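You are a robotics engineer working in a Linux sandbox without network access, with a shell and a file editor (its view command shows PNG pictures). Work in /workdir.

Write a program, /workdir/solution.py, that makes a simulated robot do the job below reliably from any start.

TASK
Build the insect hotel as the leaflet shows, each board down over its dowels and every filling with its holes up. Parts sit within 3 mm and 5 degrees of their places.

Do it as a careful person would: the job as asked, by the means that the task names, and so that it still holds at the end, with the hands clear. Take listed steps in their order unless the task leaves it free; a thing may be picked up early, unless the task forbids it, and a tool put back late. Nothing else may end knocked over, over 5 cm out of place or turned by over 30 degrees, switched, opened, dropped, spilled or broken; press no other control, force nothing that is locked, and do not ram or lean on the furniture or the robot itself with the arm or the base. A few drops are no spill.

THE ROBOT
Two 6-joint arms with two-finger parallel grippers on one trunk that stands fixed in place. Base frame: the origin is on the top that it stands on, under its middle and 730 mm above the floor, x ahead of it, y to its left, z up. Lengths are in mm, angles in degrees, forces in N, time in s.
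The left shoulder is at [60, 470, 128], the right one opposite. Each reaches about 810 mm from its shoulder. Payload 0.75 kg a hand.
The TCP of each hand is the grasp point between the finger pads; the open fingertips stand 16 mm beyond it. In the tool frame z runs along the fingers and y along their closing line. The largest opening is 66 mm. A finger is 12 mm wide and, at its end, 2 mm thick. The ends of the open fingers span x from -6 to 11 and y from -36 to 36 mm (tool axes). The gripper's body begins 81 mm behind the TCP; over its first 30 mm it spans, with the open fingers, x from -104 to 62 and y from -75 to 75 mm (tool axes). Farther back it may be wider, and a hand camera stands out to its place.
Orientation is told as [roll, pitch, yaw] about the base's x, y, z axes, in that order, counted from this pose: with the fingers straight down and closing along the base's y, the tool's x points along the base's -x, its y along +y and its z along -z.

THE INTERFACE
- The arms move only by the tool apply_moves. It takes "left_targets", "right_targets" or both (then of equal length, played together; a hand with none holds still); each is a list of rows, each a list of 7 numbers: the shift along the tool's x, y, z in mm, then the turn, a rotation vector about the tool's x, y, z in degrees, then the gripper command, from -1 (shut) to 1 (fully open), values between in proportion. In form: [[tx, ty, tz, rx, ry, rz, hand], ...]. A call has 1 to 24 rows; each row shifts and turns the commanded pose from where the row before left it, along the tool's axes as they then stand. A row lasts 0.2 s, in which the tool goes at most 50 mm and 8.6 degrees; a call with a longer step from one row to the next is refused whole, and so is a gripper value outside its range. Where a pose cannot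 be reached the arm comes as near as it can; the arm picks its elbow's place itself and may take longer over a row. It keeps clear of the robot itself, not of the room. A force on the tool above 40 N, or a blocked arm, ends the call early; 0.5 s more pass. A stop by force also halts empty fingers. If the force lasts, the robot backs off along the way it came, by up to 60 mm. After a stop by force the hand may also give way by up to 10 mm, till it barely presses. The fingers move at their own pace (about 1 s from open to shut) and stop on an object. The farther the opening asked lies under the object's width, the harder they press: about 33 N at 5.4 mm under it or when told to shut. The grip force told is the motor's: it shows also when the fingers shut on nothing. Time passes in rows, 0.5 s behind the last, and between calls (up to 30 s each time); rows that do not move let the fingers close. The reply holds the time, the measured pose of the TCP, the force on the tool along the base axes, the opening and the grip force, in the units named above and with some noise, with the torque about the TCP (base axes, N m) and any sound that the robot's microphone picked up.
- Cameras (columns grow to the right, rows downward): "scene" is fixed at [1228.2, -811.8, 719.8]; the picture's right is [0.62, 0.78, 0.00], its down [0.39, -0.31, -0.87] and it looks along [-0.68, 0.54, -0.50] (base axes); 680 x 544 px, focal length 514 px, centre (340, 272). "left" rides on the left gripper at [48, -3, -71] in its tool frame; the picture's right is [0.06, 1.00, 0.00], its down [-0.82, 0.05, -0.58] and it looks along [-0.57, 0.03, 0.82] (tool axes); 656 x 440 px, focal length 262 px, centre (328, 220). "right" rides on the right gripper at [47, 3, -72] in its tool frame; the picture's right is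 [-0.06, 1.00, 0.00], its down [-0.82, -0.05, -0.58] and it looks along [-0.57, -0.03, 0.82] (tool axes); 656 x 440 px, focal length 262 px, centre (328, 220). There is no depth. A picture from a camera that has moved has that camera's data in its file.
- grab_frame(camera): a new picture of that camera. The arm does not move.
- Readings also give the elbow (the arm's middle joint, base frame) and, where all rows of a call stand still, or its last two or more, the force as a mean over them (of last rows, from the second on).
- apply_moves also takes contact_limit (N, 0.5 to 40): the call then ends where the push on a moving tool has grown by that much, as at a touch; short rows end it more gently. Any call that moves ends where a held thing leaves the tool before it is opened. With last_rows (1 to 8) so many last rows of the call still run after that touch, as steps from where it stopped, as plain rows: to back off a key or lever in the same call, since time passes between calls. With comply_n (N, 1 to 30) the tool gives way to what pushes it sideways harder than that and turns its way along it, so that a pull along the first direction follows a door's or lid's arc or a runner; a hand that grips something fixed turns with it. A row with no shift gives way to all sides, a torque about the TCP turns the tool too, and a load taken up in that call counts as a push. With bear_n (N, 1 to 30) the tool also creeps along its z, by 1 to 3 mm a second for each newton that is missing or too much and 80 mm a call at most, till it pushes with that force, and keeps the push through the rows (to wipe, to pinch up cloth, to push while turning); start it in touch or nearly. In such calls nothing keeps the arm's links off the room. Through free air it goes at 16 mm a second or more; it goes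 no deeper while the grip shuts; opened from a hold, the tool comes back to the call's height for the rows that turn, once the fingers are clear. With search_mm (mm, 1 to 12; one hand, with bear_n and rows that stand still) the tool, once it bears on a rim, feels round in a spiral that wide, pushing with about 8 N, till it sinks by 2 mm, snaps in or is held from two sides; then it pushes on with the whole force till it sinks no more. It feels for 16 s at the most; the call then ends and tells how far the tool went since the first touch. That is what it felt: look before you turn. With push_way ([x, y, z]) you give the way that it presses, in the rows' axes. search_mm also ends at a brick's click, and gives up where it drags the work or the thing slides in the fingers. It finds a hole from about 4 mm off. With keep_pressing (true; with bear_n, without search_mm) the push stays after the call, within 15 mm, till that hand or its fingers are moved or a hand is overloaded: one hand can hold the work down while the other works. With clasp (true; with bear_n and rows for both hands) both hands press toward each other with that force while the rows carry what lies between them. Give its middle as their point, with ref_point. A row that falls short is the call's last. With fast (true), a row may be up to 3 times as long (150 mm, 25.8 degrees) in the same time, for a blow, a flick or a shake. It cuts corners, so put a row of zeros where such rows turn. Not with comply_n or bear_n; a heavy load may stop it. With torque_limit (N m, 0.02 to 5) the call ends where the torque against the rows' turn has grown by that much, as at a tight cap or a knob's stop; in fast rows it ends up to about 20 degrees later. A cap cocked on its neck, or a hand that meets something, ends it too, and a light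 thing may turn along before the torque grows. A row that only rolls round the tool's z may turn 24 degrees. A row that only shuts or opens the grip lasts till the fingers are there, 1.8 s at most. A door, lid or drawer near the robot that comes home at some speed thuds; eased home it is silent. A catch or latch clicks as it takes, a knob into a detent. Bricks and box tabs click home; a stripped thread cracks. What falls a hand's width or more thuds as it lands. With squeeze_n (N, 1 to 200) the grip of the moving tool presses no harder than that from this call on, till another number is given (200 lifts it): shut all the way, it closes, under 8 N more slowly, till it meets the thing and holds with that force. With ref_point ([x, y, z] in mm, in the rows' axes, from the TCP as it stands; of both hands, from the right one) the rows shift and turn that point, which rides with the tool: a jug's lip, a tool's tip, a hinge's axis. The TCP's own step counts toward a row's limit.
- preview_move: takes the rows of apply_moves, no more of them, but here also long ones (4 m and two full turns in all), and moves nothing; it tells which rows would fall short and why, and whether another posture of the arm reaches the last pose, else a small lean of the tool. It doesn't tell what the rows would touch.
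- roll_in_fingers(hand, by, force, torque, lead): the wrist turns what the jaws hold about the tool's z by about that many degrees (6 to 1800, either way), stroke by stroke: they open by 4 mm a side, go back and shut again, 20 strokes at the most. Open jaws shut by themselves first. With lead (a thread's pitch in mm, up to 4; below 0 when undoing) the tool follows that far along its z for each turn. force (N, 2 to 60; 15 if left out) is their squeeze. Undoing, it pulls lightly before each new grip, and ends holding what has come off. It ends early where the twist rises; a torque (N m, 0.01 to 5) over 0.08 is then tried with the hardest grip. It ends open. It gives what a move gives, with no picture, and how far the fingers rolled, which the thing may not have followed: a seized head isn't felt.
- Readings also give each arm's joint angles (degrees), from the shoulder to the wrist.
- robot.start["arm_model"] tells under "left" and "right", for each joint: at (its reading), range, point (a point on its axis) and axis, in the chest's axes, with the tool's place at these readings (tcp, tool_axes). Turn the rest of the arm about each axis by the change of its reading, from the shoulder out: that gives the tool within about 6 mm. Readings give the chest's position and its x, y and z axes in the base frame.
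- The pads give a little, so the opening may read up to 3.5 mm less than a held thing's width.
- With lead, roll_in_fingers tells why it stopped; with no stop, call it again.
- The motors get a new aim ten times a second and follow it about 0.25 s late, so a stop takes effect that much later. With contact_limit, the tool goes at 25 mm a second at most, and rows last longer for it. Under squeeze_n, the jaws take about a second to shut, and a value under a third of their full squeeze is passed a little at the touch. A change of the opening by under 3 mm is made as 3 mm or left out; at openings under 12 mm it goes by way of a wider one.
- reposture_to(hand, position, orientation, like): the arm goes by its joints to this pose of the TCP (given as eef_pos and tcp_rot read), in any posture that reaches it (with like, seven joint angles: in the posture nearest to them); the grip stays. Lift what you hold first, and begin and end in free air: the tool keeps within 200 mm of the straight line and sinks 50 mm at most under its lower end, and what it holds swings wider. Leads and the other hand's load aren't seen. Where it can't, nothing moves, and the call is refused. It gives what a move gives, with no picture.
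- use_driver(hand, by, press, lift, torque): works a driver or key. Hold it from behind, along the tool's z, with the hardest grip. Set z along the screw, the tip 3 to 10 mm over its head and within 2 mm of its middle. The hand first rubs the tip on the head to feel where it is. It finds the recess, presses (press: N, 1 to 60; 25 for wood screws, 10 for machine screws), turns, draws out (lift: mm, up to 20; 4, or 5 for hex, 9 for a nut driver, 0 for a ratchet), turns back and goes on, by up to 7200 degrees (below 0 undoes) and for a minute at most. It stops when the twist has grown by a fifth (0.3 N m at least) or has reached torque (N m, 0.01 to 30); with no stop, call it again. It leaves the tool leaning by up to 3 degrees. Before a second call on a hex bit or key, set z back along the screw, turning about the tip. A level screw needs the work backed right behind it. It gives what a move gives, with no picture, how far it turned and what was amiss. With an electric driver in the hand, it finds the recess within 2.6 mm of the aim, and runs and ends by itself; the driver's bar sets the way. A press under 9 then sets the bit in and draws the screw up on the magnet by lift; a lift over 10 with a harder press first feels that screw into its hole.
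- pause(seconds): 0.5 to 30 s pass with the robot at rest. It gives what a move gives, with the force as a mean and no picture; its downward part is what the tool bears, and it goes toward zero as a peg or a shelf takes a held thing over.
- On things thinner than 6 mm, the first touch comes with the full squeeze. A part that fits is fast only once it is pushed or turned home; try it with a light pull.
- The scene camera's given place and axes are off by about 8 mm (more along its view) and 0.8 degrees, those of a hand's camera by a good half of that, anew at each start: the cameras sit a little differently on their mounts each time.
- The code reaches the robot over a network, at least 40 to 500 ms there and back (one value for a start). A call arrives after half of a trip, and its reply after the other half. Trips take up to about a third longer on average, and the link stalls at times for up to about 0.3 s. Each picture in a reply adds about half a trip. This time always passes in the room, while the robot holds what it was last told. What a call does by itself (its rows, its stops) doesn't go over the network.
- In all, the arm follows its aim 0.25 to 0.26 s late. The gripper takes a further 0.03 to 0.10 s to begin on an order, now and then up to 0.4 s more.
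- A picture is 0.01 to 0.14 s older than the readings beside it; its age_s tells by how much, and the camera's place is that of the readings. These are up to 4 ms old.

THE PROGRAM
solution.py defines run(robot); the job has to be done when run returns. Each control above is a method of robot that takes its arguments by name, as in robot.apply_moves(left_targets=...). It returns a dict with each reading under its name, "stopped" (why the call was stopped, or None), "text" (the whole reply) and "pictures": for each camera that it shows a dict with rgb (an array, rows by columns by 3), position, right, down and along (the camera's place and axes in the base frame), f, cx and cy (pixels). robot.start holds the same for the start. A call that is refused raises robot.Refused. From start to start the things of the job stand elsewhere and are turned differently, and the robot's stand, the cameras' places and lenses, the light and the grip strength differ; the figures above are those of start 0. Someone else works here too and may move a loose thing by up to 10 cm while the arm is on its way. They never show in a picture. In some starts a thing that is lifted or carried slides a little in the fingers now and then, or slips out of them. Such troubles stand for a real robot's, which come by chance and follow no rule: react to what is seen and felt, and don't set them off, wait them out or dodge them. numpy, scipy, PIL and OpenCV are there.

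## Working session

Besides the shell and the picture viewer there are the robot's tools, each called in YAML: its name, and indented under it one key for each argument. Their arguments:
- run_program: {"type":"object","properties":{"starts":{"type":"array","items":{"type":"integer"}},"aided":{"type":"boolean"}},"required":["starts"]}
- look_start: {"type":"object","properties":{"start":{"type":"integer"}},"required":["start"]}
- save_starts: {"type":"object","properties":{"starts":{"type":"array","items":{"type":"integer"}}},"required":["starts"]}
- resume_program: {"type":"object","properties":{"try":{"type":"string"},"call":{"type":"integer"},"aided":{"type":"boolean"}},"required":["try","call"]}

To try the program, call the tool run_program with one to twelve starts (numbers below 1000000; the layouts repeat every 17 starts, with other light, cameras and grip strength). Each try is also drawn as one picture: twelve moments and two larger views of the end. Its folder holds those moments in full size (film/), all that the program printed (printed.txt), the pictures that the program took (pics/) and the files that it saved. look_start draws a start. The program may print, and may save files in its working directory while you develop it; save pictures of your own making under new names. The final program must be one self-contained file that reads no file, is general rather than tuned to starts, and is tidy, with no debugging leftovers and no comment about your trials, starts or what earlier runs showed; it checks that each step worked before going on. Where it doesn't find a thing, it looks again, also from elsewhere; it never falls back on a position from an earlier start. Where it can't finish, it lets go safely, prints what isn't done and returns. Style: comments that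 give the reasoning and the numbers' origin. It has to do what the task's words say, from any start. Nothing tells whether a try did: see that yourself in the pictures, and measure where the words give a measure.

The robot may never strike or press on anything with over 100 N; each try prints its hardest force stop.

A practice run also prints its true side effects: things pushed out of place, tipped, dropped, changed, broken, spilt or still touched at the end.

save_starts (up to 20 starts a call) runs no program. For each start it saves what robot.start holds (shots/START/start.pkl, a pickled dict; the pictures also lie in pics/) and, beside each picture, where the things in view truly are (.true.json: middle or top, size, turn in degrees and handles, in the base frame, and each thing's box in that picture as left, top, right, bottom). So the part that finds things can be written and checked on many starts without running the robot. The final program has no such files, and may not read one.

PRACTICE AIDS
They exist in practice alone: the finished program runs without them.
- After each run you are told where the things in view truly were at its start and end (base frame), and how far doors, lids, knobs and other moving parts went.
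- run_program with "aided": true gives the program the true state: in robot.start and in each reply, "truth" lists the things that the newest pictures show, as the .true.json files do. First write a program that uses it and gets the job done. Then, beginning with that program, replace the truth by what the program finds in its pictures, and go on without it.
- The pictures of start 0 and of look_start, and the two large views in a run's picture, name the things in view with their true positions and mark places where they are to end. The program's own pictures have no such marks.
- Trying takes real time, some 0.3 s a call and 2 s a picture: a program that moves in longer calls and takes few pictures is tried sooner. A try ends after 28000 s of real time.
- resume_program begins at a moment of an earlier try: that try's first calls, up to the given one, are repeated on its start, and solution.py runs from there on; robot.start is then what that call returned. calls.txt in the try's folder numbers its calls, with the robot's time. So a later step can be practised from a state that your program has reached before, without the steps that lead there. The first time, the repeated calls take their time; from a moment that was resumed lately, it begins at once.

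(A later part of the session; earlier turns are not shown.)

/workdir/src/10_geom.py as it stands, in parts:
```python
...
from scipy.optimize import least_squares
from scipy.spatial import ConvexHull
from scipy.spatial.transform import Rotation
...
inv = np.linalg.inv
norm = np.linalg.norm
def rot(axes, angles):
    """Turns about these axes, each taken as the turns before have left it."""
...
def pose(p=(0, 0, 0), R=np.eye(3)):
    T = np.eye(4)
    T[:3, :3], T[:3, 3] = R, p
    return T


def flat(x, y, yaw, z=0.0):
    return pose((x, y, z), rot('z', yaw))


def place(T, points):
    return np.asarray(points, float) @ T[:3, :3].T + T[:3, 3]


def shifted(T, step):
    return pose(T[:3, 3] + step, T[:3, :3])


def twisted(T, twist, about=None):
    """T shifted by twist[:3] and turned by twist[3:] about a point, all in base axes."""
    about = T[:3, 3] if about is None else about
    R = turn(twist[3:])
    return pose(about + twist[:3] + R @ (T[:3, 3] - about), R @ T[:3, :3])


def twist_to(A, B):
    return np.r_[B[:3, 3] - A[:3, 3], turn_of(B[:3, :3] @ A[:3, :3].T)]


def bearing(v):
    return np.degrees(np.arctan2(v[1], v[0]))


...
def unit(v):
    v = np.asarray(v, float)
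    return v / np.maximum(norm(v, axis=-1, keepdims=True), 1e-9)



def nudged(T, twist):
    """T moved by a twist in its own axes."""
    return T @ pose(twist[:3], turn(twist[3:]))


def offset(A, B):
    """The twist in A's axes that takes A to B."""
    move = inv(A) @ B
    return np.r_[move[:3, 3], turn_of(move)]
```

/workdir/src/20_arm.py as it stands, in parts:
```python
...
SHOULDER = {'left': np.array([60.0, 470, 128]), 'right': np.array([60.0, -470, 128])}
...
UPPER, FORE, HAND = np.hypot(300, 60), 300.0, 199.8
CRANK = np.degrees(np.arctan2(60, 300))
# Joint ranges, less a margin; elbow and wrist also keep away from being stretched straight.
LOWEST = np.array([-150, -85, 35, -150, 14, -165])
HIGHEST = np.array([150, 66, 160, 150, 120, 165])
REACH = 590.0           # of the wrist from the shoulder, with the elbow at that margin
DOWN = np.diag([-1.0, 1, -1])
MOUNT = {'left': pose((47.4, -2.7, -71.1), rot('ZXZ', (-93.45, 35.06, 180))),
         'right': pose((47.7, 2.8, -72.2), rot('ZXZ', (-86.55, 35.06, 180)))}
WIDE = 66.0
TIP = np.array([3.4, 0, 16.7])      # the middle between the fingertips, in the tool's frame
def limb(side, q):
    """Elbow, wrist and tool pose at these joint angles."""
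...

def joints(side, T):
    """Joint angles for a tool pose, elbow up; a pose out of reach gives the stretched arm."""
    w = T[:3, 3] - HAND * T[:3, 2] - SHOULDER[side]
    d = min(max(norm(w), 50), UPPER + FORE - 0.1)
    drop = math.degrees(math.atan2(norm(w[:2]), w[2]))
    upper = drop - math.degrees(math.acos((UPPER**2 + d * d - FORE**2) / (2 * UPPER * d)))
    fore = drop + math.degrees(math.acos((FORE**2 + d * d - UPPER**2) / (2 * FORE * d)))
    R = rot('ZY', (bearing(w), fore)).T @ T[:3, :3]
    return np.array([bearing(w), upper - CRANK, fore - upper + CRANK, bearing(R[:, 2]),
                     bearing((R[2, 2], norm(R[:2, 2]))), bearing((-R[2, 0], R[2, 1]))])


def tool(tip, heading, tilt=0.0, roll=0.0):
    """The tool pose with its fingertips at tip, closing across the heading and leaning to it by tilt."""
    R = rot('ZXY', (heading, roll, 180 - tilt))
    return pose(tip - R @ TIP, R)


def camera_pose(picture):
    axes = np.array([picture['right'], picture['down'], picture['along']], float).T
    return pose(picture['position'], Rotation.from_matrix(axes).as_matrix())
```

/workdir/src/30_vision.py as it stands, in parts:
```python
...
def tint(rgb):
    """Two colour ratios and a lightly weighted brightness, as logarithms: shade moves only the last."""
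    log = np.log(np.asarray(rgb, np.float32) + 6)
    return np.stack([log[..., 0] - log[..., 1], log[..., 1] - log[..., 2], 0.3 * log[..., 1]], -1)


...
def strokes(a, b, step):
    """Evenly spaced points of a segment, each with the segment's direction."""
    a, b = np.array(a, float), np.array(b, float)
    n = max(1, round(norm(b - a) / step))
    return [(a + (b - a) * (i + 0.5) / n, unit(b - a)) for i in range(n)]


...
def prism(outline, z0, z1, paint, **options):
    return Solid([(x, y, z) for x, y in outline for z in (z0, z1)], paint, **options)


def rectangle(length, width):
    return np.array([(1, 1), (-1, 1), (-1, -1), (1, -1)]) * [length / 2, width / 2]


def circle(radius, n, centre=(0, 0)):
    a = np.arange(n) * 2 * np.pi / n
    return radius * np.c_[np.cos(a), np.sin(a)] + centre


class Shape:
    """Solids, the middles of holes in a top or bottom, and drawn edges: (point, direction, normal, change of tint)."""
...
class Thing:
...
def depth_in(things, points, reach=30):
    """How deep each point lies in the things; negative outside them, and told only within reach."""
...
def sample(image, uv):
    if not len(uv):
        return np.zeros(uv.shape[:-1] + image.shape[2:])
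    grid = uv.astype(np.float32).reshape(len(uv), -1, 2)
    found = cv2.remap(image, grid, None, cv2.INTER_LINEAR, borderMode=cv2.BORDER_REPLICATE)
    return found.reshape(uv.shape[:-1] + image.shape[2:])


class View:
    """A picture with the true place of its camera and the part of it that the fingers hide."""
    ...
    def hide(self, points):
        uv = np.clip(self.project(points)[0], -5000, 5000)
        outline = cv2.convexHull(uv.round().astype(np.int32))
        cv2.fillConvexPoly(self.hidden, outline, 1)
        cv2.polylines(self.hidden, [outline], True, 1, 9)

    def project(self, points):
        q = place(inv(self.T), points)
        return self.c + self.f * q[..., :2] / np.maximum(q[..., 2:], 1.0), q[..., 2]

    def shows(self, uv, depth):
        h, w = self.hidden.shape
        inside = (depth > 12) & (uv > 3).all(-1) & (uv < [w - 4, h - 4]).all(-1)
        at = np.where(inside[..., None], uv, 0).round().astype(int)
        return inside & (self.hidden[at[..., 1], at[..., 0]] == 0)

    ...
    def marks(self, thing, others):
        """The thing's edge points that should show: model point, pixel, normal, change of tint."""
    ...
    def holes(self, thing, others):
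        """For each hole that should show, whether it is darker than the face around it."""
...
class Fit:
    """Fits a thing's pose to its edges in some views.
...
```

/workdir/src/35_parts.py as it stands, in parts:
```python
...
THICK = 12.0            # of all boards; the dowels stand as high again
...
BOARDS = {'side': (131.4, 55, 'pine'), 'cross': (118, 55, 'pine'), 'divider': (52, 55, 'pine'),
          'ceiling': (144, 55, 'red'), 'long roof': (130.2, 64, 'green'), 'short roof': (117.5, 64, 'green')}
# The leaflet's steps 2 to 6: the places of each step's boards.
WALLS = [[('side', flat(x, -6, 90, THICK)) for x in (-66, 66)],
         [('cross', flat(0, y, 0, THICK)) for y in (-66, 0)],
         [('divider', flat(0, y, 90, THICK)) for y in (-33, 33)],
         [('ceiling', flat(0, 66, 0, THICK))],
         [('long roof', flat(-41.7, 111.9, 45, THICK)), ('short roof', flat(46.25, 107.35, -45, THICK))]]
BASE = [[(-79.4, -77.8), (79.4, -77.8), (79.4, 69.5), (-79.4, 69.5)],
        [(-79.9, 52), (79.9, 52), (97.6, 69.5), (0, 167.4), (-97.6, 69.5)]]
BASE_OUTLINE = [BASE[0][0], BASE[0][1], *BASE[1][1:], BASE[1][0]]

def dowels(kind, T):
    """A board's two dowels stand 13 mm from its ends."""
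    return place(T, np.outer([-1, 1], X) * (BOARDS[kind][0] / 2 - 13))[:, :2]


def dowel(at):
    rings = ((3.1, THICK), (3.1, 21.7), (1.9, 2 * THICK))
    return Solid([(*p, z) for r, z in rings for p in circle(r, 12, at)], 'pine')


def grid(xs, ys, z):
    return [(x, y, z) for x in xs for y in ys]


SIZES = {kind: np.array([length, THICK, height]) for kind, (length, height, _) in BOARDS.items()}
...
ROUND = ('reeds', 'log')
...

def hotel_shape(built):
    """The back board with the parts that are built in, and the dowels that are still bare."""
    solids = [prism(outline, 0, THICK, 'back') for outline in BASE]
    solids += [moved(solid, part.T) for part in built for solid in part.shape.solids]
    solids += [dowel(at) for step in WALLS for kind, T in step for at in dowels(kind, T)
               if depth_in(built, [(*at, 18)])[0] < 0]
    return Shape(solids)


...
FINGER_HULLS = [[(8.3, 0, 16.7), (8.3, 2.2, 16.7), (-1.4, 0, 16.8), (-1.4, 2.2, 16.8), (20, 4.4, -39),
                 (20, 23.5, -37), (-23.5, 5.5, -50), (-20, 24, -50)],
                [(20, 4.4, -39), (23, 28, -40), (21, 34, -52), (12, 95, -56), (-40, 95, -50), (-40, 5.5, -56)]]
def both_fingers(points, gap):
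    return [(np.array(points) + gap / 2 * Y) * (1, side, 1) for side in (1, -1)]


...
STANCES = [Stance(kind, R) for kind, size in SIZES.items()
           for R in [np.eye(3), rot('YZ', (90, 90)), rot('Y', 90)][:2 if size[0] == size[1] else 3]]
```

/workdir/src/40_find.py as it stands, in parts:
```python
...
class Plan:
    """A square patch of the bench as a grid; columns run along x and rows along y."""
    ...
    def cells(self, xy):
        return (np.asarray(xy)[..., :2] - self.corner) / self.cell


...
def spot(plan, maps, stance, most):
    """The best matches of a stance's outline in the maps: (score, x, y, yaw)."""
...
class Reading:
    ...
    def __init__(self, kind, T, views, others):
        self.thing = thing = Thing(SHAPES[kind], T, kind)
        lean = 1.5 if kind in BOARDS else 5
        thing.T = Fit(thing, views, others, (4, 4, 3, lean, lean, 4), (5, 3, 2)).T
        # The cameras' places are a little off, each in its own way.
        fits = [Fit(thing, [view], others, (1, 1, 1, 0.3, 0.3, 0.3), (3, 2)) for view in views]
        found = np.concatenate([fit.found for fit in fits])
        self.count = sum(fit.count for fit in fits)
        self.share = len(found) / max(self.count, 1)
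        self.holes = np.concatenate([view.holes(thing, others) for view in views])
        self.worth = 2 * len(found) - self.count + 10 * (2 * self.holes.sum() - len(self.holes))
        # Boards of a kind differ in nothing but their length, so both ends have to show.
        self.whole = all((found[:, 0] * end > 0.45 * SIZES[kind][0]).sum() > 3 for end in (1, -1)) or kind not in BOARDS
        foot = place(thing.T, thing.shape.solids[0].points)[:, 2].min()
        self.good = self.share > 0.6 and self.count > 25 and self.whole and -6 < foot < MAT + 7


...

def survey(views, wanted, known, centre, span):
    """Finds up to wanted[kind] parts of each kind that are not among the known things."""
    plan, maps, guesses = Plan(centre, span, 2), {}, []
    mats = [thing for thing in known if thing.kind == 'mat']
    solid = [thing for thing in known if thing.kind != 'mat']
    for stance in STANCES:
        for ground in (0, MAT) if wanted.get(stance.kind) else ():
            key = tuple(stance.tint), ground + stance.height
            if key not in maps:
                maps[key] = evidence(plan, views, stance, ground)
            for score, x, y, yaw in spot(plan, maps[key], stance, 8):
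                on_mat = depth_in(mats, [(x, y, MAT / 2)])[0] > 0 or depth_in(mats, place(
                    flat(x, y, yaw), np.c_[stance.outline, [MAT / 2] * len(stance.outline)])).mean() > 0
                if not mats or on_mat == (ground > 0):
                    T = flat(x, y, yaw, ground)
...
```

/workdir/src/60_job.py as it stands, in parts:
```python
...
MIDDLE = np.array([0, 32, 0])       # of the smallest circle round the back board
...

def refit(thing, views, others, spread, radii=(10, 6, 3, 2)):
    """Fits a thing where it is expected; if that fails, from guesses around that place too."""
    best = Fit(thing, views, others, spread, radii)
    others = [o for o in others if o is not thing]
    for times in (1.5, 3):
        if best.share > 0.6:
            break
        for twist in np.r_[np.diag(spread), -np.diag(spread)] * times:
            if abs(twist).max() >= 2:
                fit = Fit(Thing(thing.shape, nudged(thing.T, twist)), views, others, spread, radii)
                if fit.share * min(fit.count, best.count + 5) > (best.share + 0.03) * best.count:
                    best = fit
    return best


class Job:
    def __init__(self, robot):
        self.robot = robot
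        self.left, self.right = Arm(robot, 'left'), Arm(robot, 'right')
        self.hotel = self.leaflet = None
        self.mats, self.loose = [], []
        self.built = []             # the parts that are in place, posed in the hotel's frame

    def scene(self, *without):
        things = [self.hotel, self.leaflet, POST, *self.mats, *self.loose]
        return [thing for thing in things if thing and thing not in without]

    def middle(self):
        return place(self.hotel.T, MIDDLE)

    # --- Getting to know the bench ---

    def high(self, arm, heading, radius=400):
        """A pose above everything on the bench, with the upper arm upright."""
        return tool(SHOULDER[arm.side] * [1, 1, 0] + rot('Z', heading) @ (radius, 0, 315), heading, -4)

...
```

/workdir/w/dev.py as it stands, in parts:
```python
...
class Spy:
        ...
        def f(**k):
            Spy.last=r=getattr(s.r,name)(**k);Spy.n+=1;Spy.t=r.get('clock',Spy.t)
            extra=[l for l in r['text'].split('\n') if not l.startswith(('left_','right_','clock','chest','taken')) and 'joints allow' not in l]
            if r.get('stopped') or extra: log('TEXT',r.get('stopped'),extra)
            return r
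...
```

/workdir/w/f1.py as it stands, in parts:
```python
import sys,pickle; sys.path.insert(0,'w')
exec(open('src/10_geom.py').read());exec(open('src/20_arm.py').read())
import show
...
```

View /workdir/w/v.png

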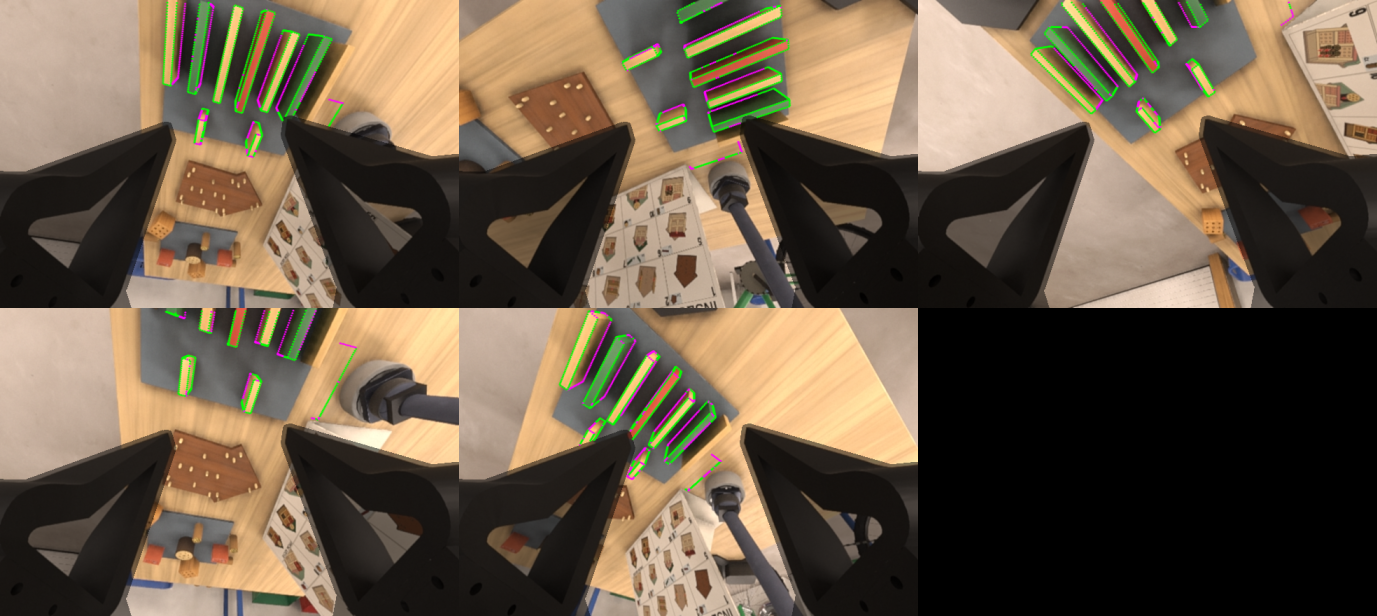

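```bash
cd /workdir; cat runs/016_start2/printed.txt | cut -c1-330; grep -v "joints allow" runs/012_start2/log.txt | tail -52 | cut -c1-210
```

```text
same dq sd [ 9. 10. 14. 16.  7. 18.] pose sd [ 48.  36. 116.  12.  14.  11.] mean-c [  36. -107.  -51.  -51.   32.   38.]
onestep dq sd [ 8. 16. 20. 11. 11. 10.] pose sd [61. 64. 45. 11.  7.  3.] mean-c [  41. -117.  -45.  -78.   31.   67.]
slow dq sd [ 6.  4. 10.  7.  9.  6.] pose sd [29. 58. 45.  5.  7. 10.] mean-c [  47. -119.  -23.  -61.   -4.   44.]
dither dq sd [ 3. 13. 14. 12.  8. 11.] pose sd [56. 19. 50.  9.  9.  7.] mean-c [ 42.  -2.  20. -42.  -9.  16.]
updown dq sd [ 4.  3. 14.  5. 10.  8.] pose sd [39. 20. 84.  3.  9.  4.] mean-c [ 34. -42. -65. -54.  61.  28.]
hold dq sd [2. 4. 7. 3. 6. 3.] pose sd [23. 13. 49.  2.  8.  2.] mean-c [ 32. -37. -63. -54.  58.  28.]
step 0 -1.0 [[-1, 7, 11, -3, -8, -2], [-3, 3, 11, 10, -10, -1], [0, 3, 2, -5, 4, 2], [-1, -1, 13, 3, -12, -5], [-10, 3, 5, 6, -6, -14], [-5, 8, -7, 7, 14, -9], [-1, 2, 4, 1, -5, -3], [-3, 0, 7, 2, -7, -5]]
step 2 1.0 [[-11, 0, -1, -4, 10, 20], [0, 0, 5, -4, -8, 11], [-4, 11, -12, 6, 15, -7], [1, -2, 10, 1, -7, -1], [3, 4, 1, -11, 1, 18], [0, -1, 12, 2, -10, -3], [1, 0, 24, -3, -16, -2], [-6, 2, 8, 15, -3, -15]]
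[122 249s] fit 0122_7 cross [-2.9 -0.4  2.5  1.   0.1  0.1] 120 0.82
[123 251s] r slide 1 [  62. -143.   92.] err [ 0.1  0.3  3.7  0.4  0.6 -0.6] dq [-33 -57 -24  76  25 -26] F [-1.2  6.2 -0.3] op 25.9 
[124 253s] r settle 4 [  63. -143.   84.] err [ 0.5  0.2 -3.9 -0.2 -0.4  0.1] dq [ 15  60  26 -69 -47  58] F [-0.3  0.5  3.2] op 25.9 
[125 255s] r slide 3 [  63. -143.   66.] err [ 0.7 -0.2  0.1 -0.3 -0.1 -0.2] dq [ -9  13 -20  12  40 -13] F [-0.3  0.3  2.9] op 25.9 
[127 258s] r rise 5 [  62. -146.  155.] err [-0.6 -2.   3.4  0.1  0.2 -0. ] dq [  7 -66  -3  29  50 -15] F [-1.1  0.7 -4.2] op 10.8 
[128 264s] r travel 22 [348.   3. 135.] err [-0.4  3.1 -8.5 -0.3  1.3  0.5] dq [  -6  190 -164   85   97  -24] F [-7.4 -9.7 -3.2] op 10.8 
[129 264s] fit 0129_8 None [-7.8  0.3  0.4  0.4 -2.8  0.1] 97 0.74
[129 264s] fit 0129_9 hotel [-0.3  0.5  0.5 -0.  -0.   0. ] 448 0.77
[130 266s] r slide 2 [342.   9. 127.] err [-0.1  1.1 -2.7 -0.4 -0.5 -0.2] dq [ 29  20   6 -61 -37  38] F [ 9.1 11.6  1.8] op 10.8 
[131 268s] r settle 4 [342.   8. 130.] err [-0.5 -0.4 -0.5  0.1  0.1 -0. ] dq [ -3 -18  44  15 -24  -8] F [ 1.3  0.7 -3.1] op 10.8 
[132 271s] r settle 4 [342.   8. 129.] err [ 0.2 -0.2 -1.2 -0.4 -0.1  0.1] dq [  8  24 -27 -32  25   3] F [ 3.8  6.7 -1.7] op 10.8 
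[133 273s] r settle 4 [342.   8. 132.] err [-0.4  0.4  1.8  0.5  0.1 -0.3] dq [ -6 -39  43  36 -42  13] F [ 8.  11.3  1. ] op 10.8 
[134 275s] r settle 4 [342.   7. 130.] err [ 0.3 -0.9 -0.2 -0.4 -0.4  0.3] dq [ 11  -3  -1 -55  14 -13] F [ 9.5 11.7  1.7] op 10.8 
[135 278s] r settle 4 [342.   9. 130.] err [-0.2  0.7 -0.1  0.3  0.2 -0.2] dq [ -4  -5  17  31 -28  13] F [7.7 9.8 1.5] op 10.8 
[136 278s] fit 0136_0 None [-0.1 -0.2 -0.2 -0.2 -0.3 -0.1] 97 0.73
[136 278s] fit 0136_1 hotel [-0.1 -0.1  0.3 -0.   0.   0. ] 415 0.78
[137 280s] r settle 4 [342.   8. 129.] err [ 0.7 -0.2 -1.8 -0.3  0.2  0.5] dq [ -7  63 -80   0  71 -38] F [ 8.4 10.4  0.4] op 10.8 
[138 282s] r settle 4 [342.   9. 133.] err [-0.2  0.7  1.9  0.5 -0.2 -0.3] dq [  1 -45  50  14 -60  14] F [ 8.9 10.8  2. ] op 10.8 
[139 285s] r settle 4 [342.   8. 130.] err [ 0.3 -0.  -0.5 -0.4  0.1  0.2] dq [  2  46 -78 -15  69   5] F [ 8.6 12.4  1.5] op 10.8 
[140 287s] r settle 4 [341.   8. 132.] err [-0.3 -0.6  1.   0.1 -0.2 -0. ] dq [  2 -47  65  -9 -43  -7] F [ 7.9 11.2  2.6] op 10.8 
[141 289s] r settle 4 [342.   9. 130.] err [ 0.2  0.8 -0.7  0.1  0.3 -0. ] dq [ -7  29 -33  29  11  -3] F [7.9 9.7 0.6] op 10.8 
[142 292s] r slide 6 [341.   8.  90.] err [-0.7 -0.2  2.1 -0.3 -0.2  0. ] dq [ 16 -14 -20 -33  37  28] F [1.3 2.3 3.3] op 10.8 
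[143 292s] fit 0143_2 None [-1.4  0.2 -2.1  0.   2.2  0.1] 92 0.75
[143 292s] fit 0143_3 hotel [ 0.2 -0.  -0.5  0.1  0.  -0. ] 359 0.78
[144 294s] r settle 4 [342.   8.  88.] err [-0.8  0.6 -0.9  0.4  0.3 -0.2] dq [ -6 -16  58  54 -59 -16] F [2.2 2.5 2.5] op 10.8 
[145 297s] r settle 4 [342.   7.  91.] err [-0.1 -0.3  2.4  0.2  0.1 -0. ] dq [ -8 -26   5  21  10  -4] F [2.3 1.5 2.5] op 10.8 
[146 299s] r settle 4 [343.   7.  87.] err [ 0.8  0.2 -1.1 -0.3 -0.2  0.1] dq [  7  30 -40 -38  18   9] F [2.  1.8 3.1] op 10.8 
[147 301s] r settle 4 [342.   8.  89.] err [-0.2  0.5  0.   0.2 -0.1  0.1] dq [  2  -5  12  11 -22 -20] F [0.3 2.8 3.4] op 10.8 
[148 303s] r settle 4 [343.   6.  89.] err [ 0.2 -0.7  0.2 -0.1  0.2 -0.2] dq [-8 -2  0  5 17 23] F [0.9 0.7 1.8] op 10.8 
[149 303s] fit 0149_4 None [-0.1 -0.1 -0.4 -0.1  0.7  0. ] 92 0.74
[149 303s] fit 0149_5 hotel [ 0.   0.2  0.1 -0.   0.   0. ] 357 0.78
[150 306s] r settle 4 [342.   7.  89.] err [-0.6  0.5  0.6  0.1 -0.   0.2] dq [  6  -4  -1   6   0 -14] F [0.6 1.4 1.6] op 10.8 
[151 308s] r settle 4 [344.   6.  87.] err [ 0.8 -1.  -1.6 -0.   0.1  0.1] dq [-16   9  16  12  -6 -36] F [-0.1 -1.8  1.2] op 10.8 
[152 311s] r settle 4 [342.   7.  88.] err [-0.7  0.4 -0.7 -0.1 -0.1 -0.1] dq [ 14  -8  25 -16 -28  21] F [1.7 2.3 3.3] op 10.8 
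[153 313s] r settle 4 [343.   7.  90.] err [-0.1  0.1  0.9  0.1  0.1 -0.2] dq [-4 -8  2 15  1 13] F [2.3 2.  2.1] op 10.8 
[154 315s] r settle 4 [343.   6.  89.] err [-0.  -0.3  0.2  0.  -0.1 -0. ] dq [  0 -14  20  -5 -13  -2] F [-0.1  0.5  1.5] op 10.8 
[155 318s] r slide 7 [345.   6.  77.] err [ 2.4 -0.4  8.6  0.6 -0.3 -0.3] dq [-27 -67 -40  10  43  17] F [ 3.  -1.8  9.9] op 10.8 
[155 318s] >> seated [-1.7 -2.3  5.7 -0.6 -0.3 -0.3] [ 3.  -1.8  9.9]
[156 318s] fit 0156_6 None [ 2.5  1.   1.1  0.9 -1.7  0.5] 90 0.7
[156 318s] fit 0156_7 hotel [-0.7  0.4  0.1  0.   0.   0. ] 366 0.75
[156 318s] >> seated [ 0.3 -0.2  7.1  0.2 -2.   0.1] [ 3.  -1.8  9.9]
[157 320s] r put_board 1 [346.   5.  75.] err [ 1.2 -0.7 -2.5 -0.4 -0.1  0.1] dq [ -6  37 -26 -27  17  -6] F [ 5.4  4.9 19. ] op 10.8 
[157 320s] >> pushed 4 [-1.3 -0.4  4.4  0.4 -1.6  0.2] [ 5.4  4.9 19. ]
[158 322s] r put_board 1 [346.   4.  72.] err [-0.2 -0.5 -2.7 -0.6 -0.5  0.6] dq [ 23  32 -22 -77  21 -21] F [-0.6  2.7 20.9] op 10.8 
[158 322s] >> pushed 8 [-2.4  0.5  1.3  0.5 -0.9  0.9] [-0.6  2.7 20.9]
[159 323s] r put_board 1 [346.   4.  72.] err [-0.3 -0.1 -0.1  0.   0.1  0.1] dq [ -3   3  -3  13  11 -15] F [-5.  -7.1  1.1] op 10.8 
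[161 326s] r rise 3 [345.   3. 120.] err [ 0.4 -0.5  0.5 -0.8 -0.   0.1] dq [  10   56 -123  -53  121   43] F [-0.5 -1.5 -3.2] op 22.0 
[162 326s] fit 0162_8 hotel [-0.2 -0.2 -0.  -0.  -0.2  0.1] 392 0.74
[162 326s] fit 0162_9 cross [ 0.4 -0.   6.5 -1.  -4.8  0.1] 120 0.92
[162 326s] >> result [ 0.4 -0.   6.5 -1.  -4.8  0.1] 0.925
[162 326s] >> cross True
[162 326s] CHECKPOINT 162
```

```bash
cd /workdir; cp -r src src_v1; python3 - <<'E'
p='src/20_arm.py';s=open(p).read()
a=s.index('def joints(');b=s.index('def tool(')
s=s[:a]+'''def joints(side, T):
    """Joint angles for one or many tool poses, elbow up; a pose out of reach gives the stretched arm."""
    x, y, z = np.moveaxis(T[..., :3, 3] - HAND * T[..., :3, 2] - SHOULDER[side], -1, 0)
    d = np.clip(np.sqrt(x * x + y * y + z * z), 50, UPPER + FORE - 0.1)
    waist, drop = np.arctan2(y, x), np.arctan2(np.hypot(x, y), z)
    upper = drop - np.arccos((UPPER**2 + d * d - FORE**2) / (2 * UPPER * d))
    fore = drop + np.arccos((FORE**2 + d * d - UPPER**2) / (2 * FORE * d))
    # The rows of the tool's rotation, taken into the forearm's frame.
    a, b, c = np.moveaxis(T[..., :3, :3], (-2, -1), (0, 1))
    a, b = np.cos(waist) * a + np.sin(waist) * b, np.cos(waist) * b - np.sin(waist) * a
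    a, c = np.cos(fore) * a - np.sin(fore) * c, np.sin(fore) * a + np.cos(fore) * c
    q = [waist, upper, fore - upper, np.arctan2(b[2], a[2]), np.arctan2(np.hypot(a[2], b[2]), c[2]), np.arctan2(c[1], -c[0])]
    return np.degrees(np.stack(q, -1)) + CRANK * np.array([0, -1, 1, 0, 0, 0])


'''+s[b:]
s=s.replace("LOWEST = np.array([-150, -85, 35, -150, 14, -165])","LOWEST = np.array([-150, -85, 27, -150, 14, -165])")
s=s.replace("REACH = 590.0           # of the wrist from the shoulder, with the elbow at that margin\n","")
open(p,'w').write(s)
p='src/10_geom.py';s=open(p).read()
s=s.replace('''def shifted(T, step):
    return pose(T[:3, 3] + step, T[:3, :3])''','''def shifted(T, step):
    return pose(step) @ T''').replace("1e-9)\n\n\n\n","1e-9)\n\n\n")
open(p,'w').write(s)
p='src/40_find.py';s=open(p).read()
s=s.replace("self.worth = 2 * len(found) - self.count + 10 * (2 * self.holes.sum() - len(self.holes))",
"# From afar holes are easily missed, so one that shows outweighs three that don't.\n        self.worth = 2 * len(found) - self.count + 13 * self.holes.sum() - 3 * len(self.holes)")
s=s.replace('''def survey(views, wanted, known, centre, span):
    """Finds up to wanted[kind] parts of each kind that are not among the known things."""''','''def survey(views, wanted, known, centre, span, stances=STANCES):
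    """Finds up to wanted[kind] parts of each kind that are not among the known things."""''').replace("    for stance in STANCES:\n        for ground","    for stance in stances:\n        for ground")
s+='''

def refit(thing, views, others, spread, radii=(10, 6, 3, 2)):
    """Fits a thing where it is expected; if that fails, from guesses around that place too."""
    best = Fit(thing, views, others, spread, radii)
    others = [o for o in others if o is not thing]
    for times in (1.5, 3):
        if best.share > 0.6:
            break
        for twist in np.r_[np.diag(spread), -np.diag(spread)] * times:
            if abs(twist).max() >= 2:
                fit = Fit(Thing(thing.shape, nudged(thing.T, twist)), views, others, spread, radii)
                if fit.share * min(fit.count, best.count + 5) > (best.share + 0.03) * best.count:
                    best = fit
    return best


def hunt(thing, view, others):
    """Fits a large thing that may have been pushed some way across the bench."""
    others = [o for o in others if o is not thing]
    tints = cv2.GaussianBlur(tint(view.rgb), (0, 0), 2)
    shifts = np.pad(Plan((0, 0), 130, 5).xy.reshape(-1, 1, 2), ((0, 0), (0, 0), (0, 1)))
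    found = []
    for yaw in range(-60, 61, 4):
        T = twisted(thing.T, np.r_[0, 0, 0, 0, 0, yaw], place(thing.T, thing.shape.solids[0].centre))
        points, _, across, change = (part[::3] for part in view.marks(Thing(thing.shape, T), []))
        uv, depth = view.project(place(T, points) + shifts)
        if len(points):
            step = ((sample(tints, uv + 3 * across) - sample(tints, uv - 3 * across)) * unit(change)).sum(2)
            score = (np.clip(step, -0.15, 0.15) * view.shows(uv, depth)).sum(1)
            found.append((score.max(), shifted(T, shifts[score.argmax(), 0])))
    guesses = [thing.T] + [T for _, T in sorted(found, key=lambda f: -f[0])[:4]]
    fits = [Fit(Thing(thing.shape, T), [view], others, (8, 8, 3, 0.7, 0.7, 4), (10, 6, 3, 2)) for T in guesses]
    return max(fits, key=lambda fit: fit.share * min(fit.count, 150))
'''
open(p,'w').write(s)
p='src/35_parts.py';s=open(p).read()
s=s.replace('''BASE = [[''','''# Steps 7 to 10. The four cells are 54 mm square; the log has 3 mm to spare all round in the gable.
FILLINGS = [*[('block', flat(x, x, 0, THICK)) for x in (-33, 33)],
            *[('brick', flat(-33, 33 + y, 0, THICK)) for y in (13.5, -13.5)],
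            *[('reeds', flat(33 + x, -33 + y, 0, THICK)) for x in (-13.5, 13.5) for y in (-13.5, 13.5)],
            ('log', flat(0, 101, 0, THICK))]
GOALS = WALLS + FILLINGS
BASE = [[''',1)
a=s.index("WALLS = [[");b=s.index("# Steps 7")
s=s[:a]+'''WALLS = [*[('side', flat(x, -6, 90, THICK)) for x in (-66, 66)],
         *[('cross', flat(0, y, 0, THICK)) for y in (-66, 0)],
         *[('divider', flat(0, y, 90, THICK)) for y in (-33, 33)],
         ('ceiling', flat(0, 66, 0, THICK)),
         ('long roof', flat(-41.7, 111.9, 45, THICK)), ('short roof', flat(46.25, 107.35, -45, THICK))]
'''+s[b:]
s=s.replace('''    solids += [dowel(at) for step in WALLS for kind, T in step for at in dowels(kind, T)
               if depth_in(built, [(*at, 18)])[0] < 0]
    return Shape(solids)''','''    return Shape(solids + [dowel(at) for at in bare_dowels(built)])''')
s=s.replace('''def hotel_shape(built):''','''def bare_dowels(built):
    return [at for kind, T in WALLS[len(built):] for at in dowels(kind, T)]


def hotel_shape(built):''')
s=s.replace("# The leaflet's steps 2 to 6: the places of each step's boards.","# The leaflet's steps 2 to 6, in their order: the places of the boards.")
open(p,'w').write(s)
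E
cat > src/50_move.py <<'E'


# ---------------------------------------------------------------------------------------------
# Moving an arm
# ---------------------------------------------------------------------------------------------

# Friction lets each joint trail its command by about this many degrees, whichever way it turns.
PLAY = np.array([0.22, 1.25, 0.55, 0.35, 0.45, 0.3])
# How stiff the joints are, in N mm a degree.
STIFFNESS = np.array([750, 3200, 3000, 200, 600, 200])
# The gripper's body as the task describes it, and the post in the middle of the robot.
OUTLINE = rectangle(166, 150) - [21, 0]
BODY = np.array([(*p, z) for a, b in zip(OUTLINE, np.roll(OUTLINE, 1, 0)) for p, _ in strokes(a, b, 9) for z in (-81, -111)]
                + grid(np.linspace(-104, 62, 9), np.linspace(-75, 75, 9), -81))
CORNERS = np.array(grid((-104, 62), (-75, 75), -81) + grid((-1.4, 8.3), (0,), 16.7))
POST = Thing(Shape([prism(circle(52, 8), 0, 110, 'finger'), prism(circle(25, 8), 0, 900, 'finger', step=300)]), np.eye(4))


def finger_cloud():
    """Points all over a finger: its blade tapers from the carriage to the tip."""
    tip, root = np.array(FINGER_HULLS[0])[[0, 1, 3, 2]], np.array(FINGER_HULLS[0])[[4, 5, 7, 6]]
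    rings = [tip + k * (root - tip) for k in (0, 0.08, 0.17, 0.28, 0.4, 0.55, 0.7, 0.85, 1)]
    carriage = [(x, y, z) for x in (-24, 0, 23) for y in (5, 20, 34) for z in (-50, -68)] + [(23, 28, -40)]
    return np.concatenate(rings + [(r + np.roll(r, 1, 0)) / 2 for r in rings] + [carriage])


FINGER = finger_cloud()


def hand_points(gap):
    return np.concatenate([BODY, *both_fingers(FINGER, gap)])


class Trouble(Exception):
    """A step did not work."""


class Arm:
    """One arm, moved in true coordinates: its readings are corrected by what its camera saw."""

    def __init__(self, robot, side):
        self.robot, self.side = robot, side
        self.offsets = np.zeros(6)          # true joint angles minus read ones
        self.mount = MOUNT[side].copy()     # true place of the camera on the tool
        self.fingers = None                 # the fit of the fingers that this place rests on
        self.balance = np.zeros(3)          # this camera's colour cast
        self.way = np.zeros(6)              # the way in which each joint turned last
        self.gap = WIDE                     # commanded opening
        self.held = None                    # the thing in the fingers, posed in the tool's frame
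        self.read(robot.start)
        self.aim = self.q.copy()            # commanded joint angles
        self.told_mount = inv(self.T) @ camera_pose(robot.start['pictures'][side])

    def read(self, reply):
        # The pose is told ten times as finely as the joint angles, so they are derived from it.
        R = rot('ZYX', reply[self.side + '_tcp_rot'][::-1]) @ DOWN
        self.q = joints(self.side, pose(reply[self.side + '_eef_pos'], R))
        self.opening = reply[self.side + '_opening']
        self.force = np.array(reply[self.side + '_ft_force'])

    # --- What the arm can do ---

    def pose_at(self, q):
        return limb(self.side, q + self.offsets)[2]

    def joints_for(self, T):
        return joints(self.side, T) - self.offsets

    @property
    def T(self):
        return self.pose_at(self.q)

    def heading(self, point):
        return bearing(np.asarray(point)[:2] - SHOULDER[self.side][:2])

    def strain(self, T, slack=0):
        """How awkward one or many tool poses are; infinite beyond a joint's range or under the bench top."""
        q = self.joints_for(T)
        low = (T[..., 2, :3] @ CORNERS.T).min(-1) + T[..., 2, 3]
        fine = ((LOWEST - slack < q) & (q < HIGHEST + slack)).all(-1) & (low > 1 - 2 * slack)
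        stretched = np.maximum(LOWEST + 14 - q, 0)[..., [2, 4]].sum(-1)
        return np.where(fine, stretched + 0.04 * abs(q[..., [3, 5]]).sum(-1), np.inf)

    def reaches(self, T, slack=0):
        return np.isfinite(self.strain(T, slack))

    def clearance(self, q, things, gap=None, load=False):
        """The least distance of hand, links and, if asked, the held thing from the things and the bench."""
        elbow, wrist, T = limb(self.side, q + self.offsets)
        points = hand_points(self.gap or self.opening if gap is None else gap)
        if load and self.held:
            points = np.r_[points, place(self.held.T, self.held.shape.edges[::3, 0])]
        points = place(T, points)
        # The links as balls. The upper arm runs straight up to its crank, 60 mm behind the elbow.
        crank = SHOULDER[self.side] + 300 * rot('ZY', (q + self.offsets)[:2])[:, 2]
        balls = np.concatenate([np.linspace(SHOULDER[self.side], crank, 12)[3:], np.linspace(elbow, wrist, 8),
                                np.linspace(wrist, T[:3, 3], 5)[1:2]])
        radii = np.array([28] * 7 + [45, 50, 58, 45] + [35] * 5 + [42, 42])
        return min(points[:, 2].min(), -depth_in(things, points).max(), (-depth_in(things, balls, 90) - radii).min())

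    # --- Moves ---

    def send(self, aims, **options):
        """Commands these joint angles one after the other."""
        rows, here = [], limb(self.side, self.aim)[2]
        for aim in aims:
            size = twist_to(here, limb(self.side, aim)[2])
            # A row may go 50 mm and 8.6 degrees.
            parts = int(max(norm(size[:3]) / 44, norm(size[3:]) / 7.5, abs(aim - self.aim).max() / 9)) + 1
            for q in np.linspace(self.aim, aim, parts + 1)[1:]:
                there = limb(self.side, q)[2]
                rows.append([*map(float, offset(here, there)), float(2 * self.gap / WIDE - 1)])
                here = there
            self.aim = np.array(aim)
        for first in range(0, len(rows), 24):
            reply = self.robot.apply_moves(**{self.side + '_targets': rows[first:first + 24]}, **options)
            self.read(reply)
            stopped = reply['stopped'] or ('out of reach' if 'out of reach' in reply['text'] else None)
            if stopped:
                self.way, self.aim = np.zeros(6), self.q.copy()
                raise Trouble(f'the {self.side} arm stopped: {stopped}')

    def follow(self, path, rest=1, tie=1.0, push=None):
        """Leads the joints along a path, commanding each ahead by its play and by what a push needs.

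        Rows are relative, so in free air this share of the miss at the end is taken to be the command's.
        """
        aims, last = [], self.q
        for q in path:
            self.way = np.where(abs(q - last) > 0.02, np.sign(q - last), self.way)
            if not aims and tie and abs(last + PLAY * self.way - self.aim).max() > 0.1:
                aims.append(last + PLAY * self.way)
            aims.append(q + PLAY * self.way + (0 if push is None else self.bend(q, push)))
            last = q
        self.send(aims + aims[-1:] * rest)
        self.aim = self.aim + tie * (self.q + PLAY * self.way - self.aim)

    def bend(self, q, force):
        """How far the joints give way when the tool pushes with this force."""
        tip = self.pose_at(q)[:3, 3]
        levers = np.degrees([self.pose_at(q + 0.1 * e)[:3, 3] - tip for e in np.eye(6)]) / 0.1
        return levers @ force / STIFFNESS

    def line(self, A, B, step):
        twist = twist_to(A, B)
        n = int(max(norm(twist[:3]) / step, norm(twist[3:]) / (step / 5))) + 1
        return [self.joints_for(twisted(A, twist * (i + 1) / n)) for i in range(n)]

    def swing(self, a, b):
        twist = twist_to(self.pose_at(a), self.pose_at(b))
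        n = int(max(norm(twist[:3]) / 36, norm(twist[3:]) / 6.3, abs(b - a).max() / 8)) + 1
        return list(np.linspace(a, b, n + 1)[1:])

    def slide(self, T, step=12.0, **options):
        """Goes straight to a pose."""
        if not self.reaches(T, 8):
            raise Trouble(f'the {self.side} arm does not reach')
        self.follow(self.line(self.T, T, step), **options)

    def ascent(self, T, height):
        """Joint angles for lifting the tool; where the reach ends, the whole arm turns up about its shoulder."""
        path = [self.joints_for(T)]
        for z in np.linspace(0, height, int(height / 15) + 2)[1:]:
            if self.reaches(shifted(T, z * Z), 4):
                path.append(self.joints_for(shifted(T, z * Z)))
            else:
                short = T[2, 3] + z - self.pose_at(path[-1])[2, 3]
                path.append(path[-1] - np.eye(6)[1] * np.degrees(short / norm((T[:3, 3] - SHOULDER[self.side])[:2])))
        return path[1:]

    def above(self, T, height):
        return self.pose_at(self.ascent(T, height)[-1])

    def rise(self, height):
        self.follow(self.ascent(self.T, height))

    def travel(self, T, things, rest=2):
        """Swings to a pose, with the arm raised on the way by as much as it takes to stay clear."""
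        a, b = self.q, self.joints_for(T)
        margin = min(25, self.clearance(a, things, load=True) - 1, self.clearance(b, things, load=True) - 1)
        routes = []
        for lift in (0, 4, 8, 14, 22, 32, 45, 60):
            up = np.eye(6)[1] * lift
            stops = [a, b] if lift == 0 else [a, np.maximum(a - up, LOWEST), np.maximum(b - up, LOWEST), b]
            path = [q for u, v in zip(stops, stops[1:]) for q in self.swing(u, v)]
            routes.append((min(self.clearance(q, things, load=True) for q in path), path))
            if routes[-1][0] >= margin:
                break
        room, path = max(routes, key=lambda route: route[0])
        if room < min(margin, 3) - 3:
            raise Trouble(f'no clear way for the {self.side} arm')
        self.follow(path, rest)

    def settle(self, T, within, tries):
        """Comes to rest exactly at a pose, with every joint's play taken up for going on downward.

        As on a machine tool, each try backs off and comes in alike, so the last miss can be taken off.
        A small miss is as much chance as bias, and only half of it is.
        """
        goal = self.joints_for(T)
        going = self.joints_for(shifted(T, -10 * Z)) - goal
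        way = np.where(abs(going) > 0.05, np.sign(going), np.where(self.way == 0, 1, self.way))
        back = way * (0.15 + 0.35 * PLAY)
        for attempt in range(tries):
            if self.miss(T) < within and (self.way == way).all():
                break
            self.follow([goal - back, goal - back, goal - back / 2, goal], rest=2, tie=0.5 if attempt else 0.8)

    def miss(self, T):
        """How far the held thing's foot, or else the fingertips, are from where T puts them; height counts less."""
        points = place(self.held.T, self.held.shape.foot) if self.held else TIP[None]
        return norm((place(self.T, points) - place(T, points)) * [1, 1, 0.25], axis=1).max()

    def sink(self, depth, step=6.0):
        """Goes straight down from a settled pose for as long as the tool follows; tells whether it got there."""
        start, lead = self.T, self.aim - self.q
        for down in np.linspace(0, depth, math.ceil(depth / step) + 1)[1:]:
            aim = self.joints_for(shifted(start, -down * Z)) + lead
            self.send([(self.aim + aim) / 2, aim, aim])
            # The arm yields about 1.5 mm to each newton, and scatters by 1 mm in free air.
            if self.T[2, 3] - (start[2, 3] - down) > 4.5:
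                return False
        return True

    def relax(self):
        """Takes the strain out of the arm, so that it does not spring when it lets go."""
        self.send([self.q])
        self.way = np.zeros(6)

    def grip(self, gap, **options):
        self.gap = gap
        self.send([self.aim], **options)

    # --- Pictures ---

    def snap(self):
        """A picture, and the joint readings that go with it."""
        picture = self.robot.grab_frame(camera=self.side)['pictures'][self.side]
        self.q = joints(self.side, camera_pose(picture) @ inv(self.told_mount))
        return picture, self.q, self.opening

    def view(self, picture, q, opening):
        T = self.pose_at(q)
        view = View(picture, T @ self.mount, self.balance)
        for hull in FINGER_HULLS:
            for points in both_fingers(hull, opening):
                view.hide(place(T, points))
        return view

    def look(self):
        return self.view(*self.snap())

    def vantage(self, target, distance, things, swing=0, tilt=0, spin=0):
        """The pose nearest to the wish from which the target shows just above the fingertips."""
        wishes = itertools.product((0, 8, 16, 24, 32, 40), (1, 0.6, 0.2), (1, 1.25, 1.6, 2))
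        for more, part, times in sorted(wishes, key=lambda w: w[0] + 30 * (1 - w[1]) + 60 * (w[2] - 1)):
            R = rot('ZYZ', (self.heading(target) + part * swing, 180 - tilt - more, spin))
            T = pose(target - R @ place(self.mount, times * distance * unit((0, -0.25, 1))), R)
            if self.reaches(T, -4) and self.clearance(self.joints_for(T), things, load=True) > 25:
                return T
        return None
E
cat > src/55_plan.py <<'E'


# ---------------------------------------------------------------------------------------------
# Planning. The arms reach the whole bench only with the hand leaning outward, so a part may have to
# be put down and taken anew on its way, and the hotel is drawn towards the arm that works on it.
# ---------------------------------------------------------------------------------------------

def let_go_height(kind):
    """The fingers have no room in a cell, so a filling is let go when it is at least this far in."""
    return 0 if kind in BOARDS else 22


class Grips:
    """The ways to pinch a kind of part: tool poses T in its frame, with widths and costs.

    Those that can put it into the hotel have a family; within one they differ only by the part's symmetry.
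    """

    def __init__(self, kind):
        size, rows, families = SIZES[kind], [], {}
        frames = [rot('Z', yaw) for yaw in range(0, 360, 15 if kind in ROUND else 90)]
        for R in frames + ([] if kind in ROUND else [rot('X', 90), rot('X', -90)]):
            length, width, height = size if kind in ROUND else abs(size @ R).round(1)
            if width > WIDE - 1.5:
                continue
            middle = pose(size[2] / 2 * Z, R)
            for tilt, depth in itertools.product(range(-180, 180, 10), (14, 27)):
                way = rot('Y', -tilt) @ -Z
                inside = 0.5 / max(abs(way[0]) / length, abs(way[2]) / height)
                tip = -way * max(inside - depth, 0)
                if kind in ROUND:
                    tip[0] = 3 * way[0]     # past the axis, or the fingers would squeeze it out
                rows.append((middle @ tool(tip, 0, tilt), width, 10 + 0.4 * norm(tip), -1))
            if R[2, 2] > 0.5 and (kind not in BOARDS or width == THICK):
                for tilt, back in itertools.product(range(0, 46, 5), (0, 12) if kind not in ROUND and length > 30 else (0,)):
                    # A board is held so near to its end that the camera sees that end.
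                    tip = ((min(36 - back - length / 2, 0), 0, height / 2 - 15) if kind in BOARDS else
                           (tilt / 15 if kind in ROUND else -back, 0, height / 2 - 10))
                    family = families.setdefault((width, tilt, back), len(families))
                    rows.append((middle @ tool(np.array(tip), 0, tilt), width, 0.3 * abs(tilt - 20) + back, family))
        self.T, self.width, self.cost, self.family = map(np.array, zip(*rows))


GRIPS = {kind: Grips(kind) for kind in SIZES}
# At the end of its reach the hand may come at a part a little askew: the closing fingers square it.
SKEWS = np.array([0, 5, -5, 10, -10, 15, -15, 21, -21])
SKEWED = np.array([twisted(np.eye(4), np.r_[0, 0, 0, skew, 0, 0], TIP) for skew in SKEWS])


def open_for(width):
    return min(WIDE, width + 16)


def put_strain(arm, kind, T, slack=0):
    """The strain of lowering a part into the hotel, for the tool poses at which it would sit."""
    return np.maximum(*(arm.strain(shifted(T, lift * Z), slack) for lift in (let_go_height(kind), 70)))


def put_costs(arm, kind, goal, things):
    """The cost of putting a part at its goal by each grip."""
    grips = GRIPS[kind]
    costs = np.where(grips.family >= 0, put_strain(arm, kind, goal @ grips.T), np.inf)
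    for g in np.flatnonzero(np.isfinite(costs)):
        q = arm.joints_for(shifted(goal @ grips.T[g], let_go_height(kind) * Z))
        room = arm.clearance(q, things, grips.width[g] + 8)
        costs[g] += np.inf if room < 2 else 2 * max(8 - room, 0)
    return costs


def plan_move(arm, part, goal, at_goal, spots, things):
    """The cheapest next move of a part on its way to the goal, or None.

    It is told as (cost, grip, skew, the part's pose at the end, whether that is the goal). Working back from
    the goal, each round adds the grips that lead to a resting pose from which the last round's can be taken.
    """
    grips = GRIPS[part.kind]
    twins = np.where(grips.family[:, None] == grips.family, at_goal, np.inf)
    places = goal @ grips.T[twins.argmin(1)][None] @ inv(grips.T)
    costs = twins.min(1)[None]
    picks = (part.T @ grips.T)[:, None] @ SKEWED
    # Fingers that close at a slant would have to lever the part off the bench.
    pick_costs = arm.strain(picks) + grips.cost[:, None] + 1.5 * abs(SKEWS) + 40 * abs(picks[..., 2, 1])
    rests = np.array([flat(*spot[:2], yaw, spot[2]) @ stance.rests[0] for spot in spots for stance in STANCES
                      if stance.kind == part.kind for yaw in range(0, 360, 20)]).reshape(-1, 1, 4, 4)
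    holds = rests @ grips.T
    rest_costs = arm.strain(shifted(holds, -5 * Z)) + arm.strain(holds, -3) + 2 * grips.cost
    rest_costs[abs(holds[..., 2, 1]) > 0.1] = np.inf
    others = [thing for thing in things if thing is not part]
    for moves in range(4):
        totals, best = pick_costs + costs.min(0, initial=np.inf)[:, None], None
        for g, k in zip(*np.unravel_index(np.argsort(totals, None)[:400], totals.shape)):
            if totals[g, k] >= (best[0] if best else np.inf):
                break
            room = arm.clearance(arm.joints_for(picks[g, k]), things, open_for(grips.width[g]))
            cost = totals[g, k] + 5 * max(5 - room, 0)
            if room > min(2.5, (WIDE - grips.width[g]) / 3) and (not best or cost < best[0]):
                for s in np.argsort(costs[:, g])[:6]:
                    if moves == 0 or (np.isfinite(costs[s, g]) and
                                      arm.clearance(arm.joints_for(holds[s, g]), others, open_for(grips.width[g])) > 4):
                        best = cost, g, k, places[s, g], moves == 0
                        break
        if best:
            return (best[0] + 1000 * moves, *best[1:])
        costs = rest_costs + (rest_costs + costs.min(0, initial=np.inf)).min(1)[:, None]
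        places = np.broadcast_to(rests, holds.shape)
    return None


class Floor:
    """The bench from above: how far each point is from the things and from the bench's edge."""

    def __init__(self, centre, bench, things, overhang):
        self.plan = Plan(centre, 640, 5)
        taken = np.zeros(self.plan.xy.shape[:2], np.uint8)
        for thing in things:
            for solid in thing.shape.hulls:
                self.paint(taken, place(thing.T, solid.points))
        for shoulder in SHOULDER.values():
            self.paint(taken, circle(110, 16, shoulder[:2]))
        top = self.paint(np.zeros_like(taken), bench)
        self.room = np.minimum(self.distance(1 - taken), self.distance(top) - self.distance(1 - top) + overhang)

    def paint(self, image, points):
        return cv2.fillConvexPoly(image, cv2.convexHull(self.plan.cells(points).round().astype(np.int32)), 1)

    def distance(self, mask):
        return self.plan.cell * cv2.distanceTransform(mask, cv2.DIST_L2, 5) - self.plan.cell / 2

    def routes(self, T, outline):
        """The poses to which an outline at T can be dragged, the cost of getting there, and each one's forerunner.

        The floor's centre is the point that it turns about. The grid has steps of 10 mm and 7.5 degrees.
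        """
        centre, steps, yaws = self.plan.corner + 640, np.arange(-36, 37), np.arange(48) * 7.5
        rim = np.array([p for a, b in zip(outline, np.roll(outline, 1, 0)) for p, _ in strokes(a, b, 10)] + list(outline))
        turned = np.array([twisted(T, np.r_[0, 0, 0, 0, 0, yaw], np.r_[centre, 0]) for yaw in yaws])
        room = np.full((48, 73, 73), np.inf)
        for layer, P in zip(room, turned):
            for column, row in self.plan.cells(place(P, np.c_[rim, 0 * rim[:, 0]])).round().astype(int):
                np.minimum(layer, self.room[row - 72:row + 73:2, column - 72:column + 73:2], out=layer)
        free = np.pad(room[:, 1:-1, 1:-1] >= min(5, room[0, 36, 36]), ((0, 0), (1, 1), (1, 1)))
        number, nodes = np.cumsum(free).reshape(free.shape) - 1, np.argwhere(free)
        toll, links = 1 + (np.maximum(25 - room[free], 0) / 6)**2, []
        for step in itertools.product((-1, 0, 1), repeat=3):
            other = tuple(((nodes + step) % free.shape).T)
            here = np.flatnonzero(free[other])
            links.append((norm(np.multiply(step, (14, 10, 10))) * toll[number[other][here]], here, number[other][here]))
        lengths, sources, ends = map(np.concatenate, zip(*links))
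        cost, before = dijkstra(csr_matrix((lengths, (sources, ends)), (len(nodes),) * 2),
                                indices=number[0, 36, 36], return_predecessors=True)
        poses = turned[nodes[:, 0]]
        poses[:, :2, 3] += 10 * steps[nodes[:, :0:-1]]
        return poses, cost + 10 * toll, before


def hotel_handles(built):
    """Where the hotel can be held for dragging, as (tool pose, width, cost): by two dowels or by a wall."""
    handles = []
    for a, b in itertools.permutations(bare_dowels(built), 2):
        if norm(a - b) < 42:
            for tilt in range(0, 56, 5):
                tip = np.r_[(a + b) / 2 + tilt / 30 * unit(b - a)[::-1] * [1, -1], THICK + 3 + tilt / 20]
                handles.append((tool(tip, bearing(b - a) - 90, tilt), norm(a - b) + 6))
    for part in built[:len(WALLS)]:
        length, _, height = SIZES[part.kind]
        for x, heading, tilt in itertools.product((-0.28, 0, 0.28) if length > 100 else (0,), (0, 180), range(0, 46, 5)):
            handles.append((part.T @ tool(np.array([x * length, 0, height - 15]), heading, tilt), THICK))
    hotel = [Thing(hotel_shape(built), np.eye(4))]
    return [(T, width, 0.1 * norm(T[:2, 3] - MIDDLE[:2]) - 10 * T[2, 2]) for T, width in handles
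            if depth_in(hotel, place(T, hand_points(open_for(width)))).max() < -2.4]


def leaflet_handles():
    """The card is pinched by its faces, at its top edge."""
    return [(pose(R=rot('Y', -32)) @ tool(np.array([-1.5, y, 272]), heading, tilt), 3.0, 0.2 * abs(y) + 0.2 * abs(tilt))
            for y in range(-180, 181, 30) for heading in (90, -90) for tilt in range(-30, 46, 15)]
E
python3 - <<'E'
p='/workdir/src/10_geom.py';s=open(p).read()
s=s.replace("from scipy.spatial import ConvexHull","from scipy.sparse import csr_matrix\nfrom scipy.sparse.csgraph import dijkstra\nfrom scipy.spatial import ConvexHull")
open(p,'w').write(s)
p='/workdir/src/35_parts.py';s=open(p).read()
s=s.replace("BASE_OUTLINE = [BASE[0][0], BASE[0][1], *BASE[1][1:], BASE[1][0]]","BASE_OUTLINE = np.array([BASE[0][0], BASE[0][1], *BASE[1][1:], BASE[1][0]])\nMIDDLE = np.array([0, 32, 0])       # of the smallest circle round the back board")
open(p,'w').write(s)
E
```

```text
(no output)
```

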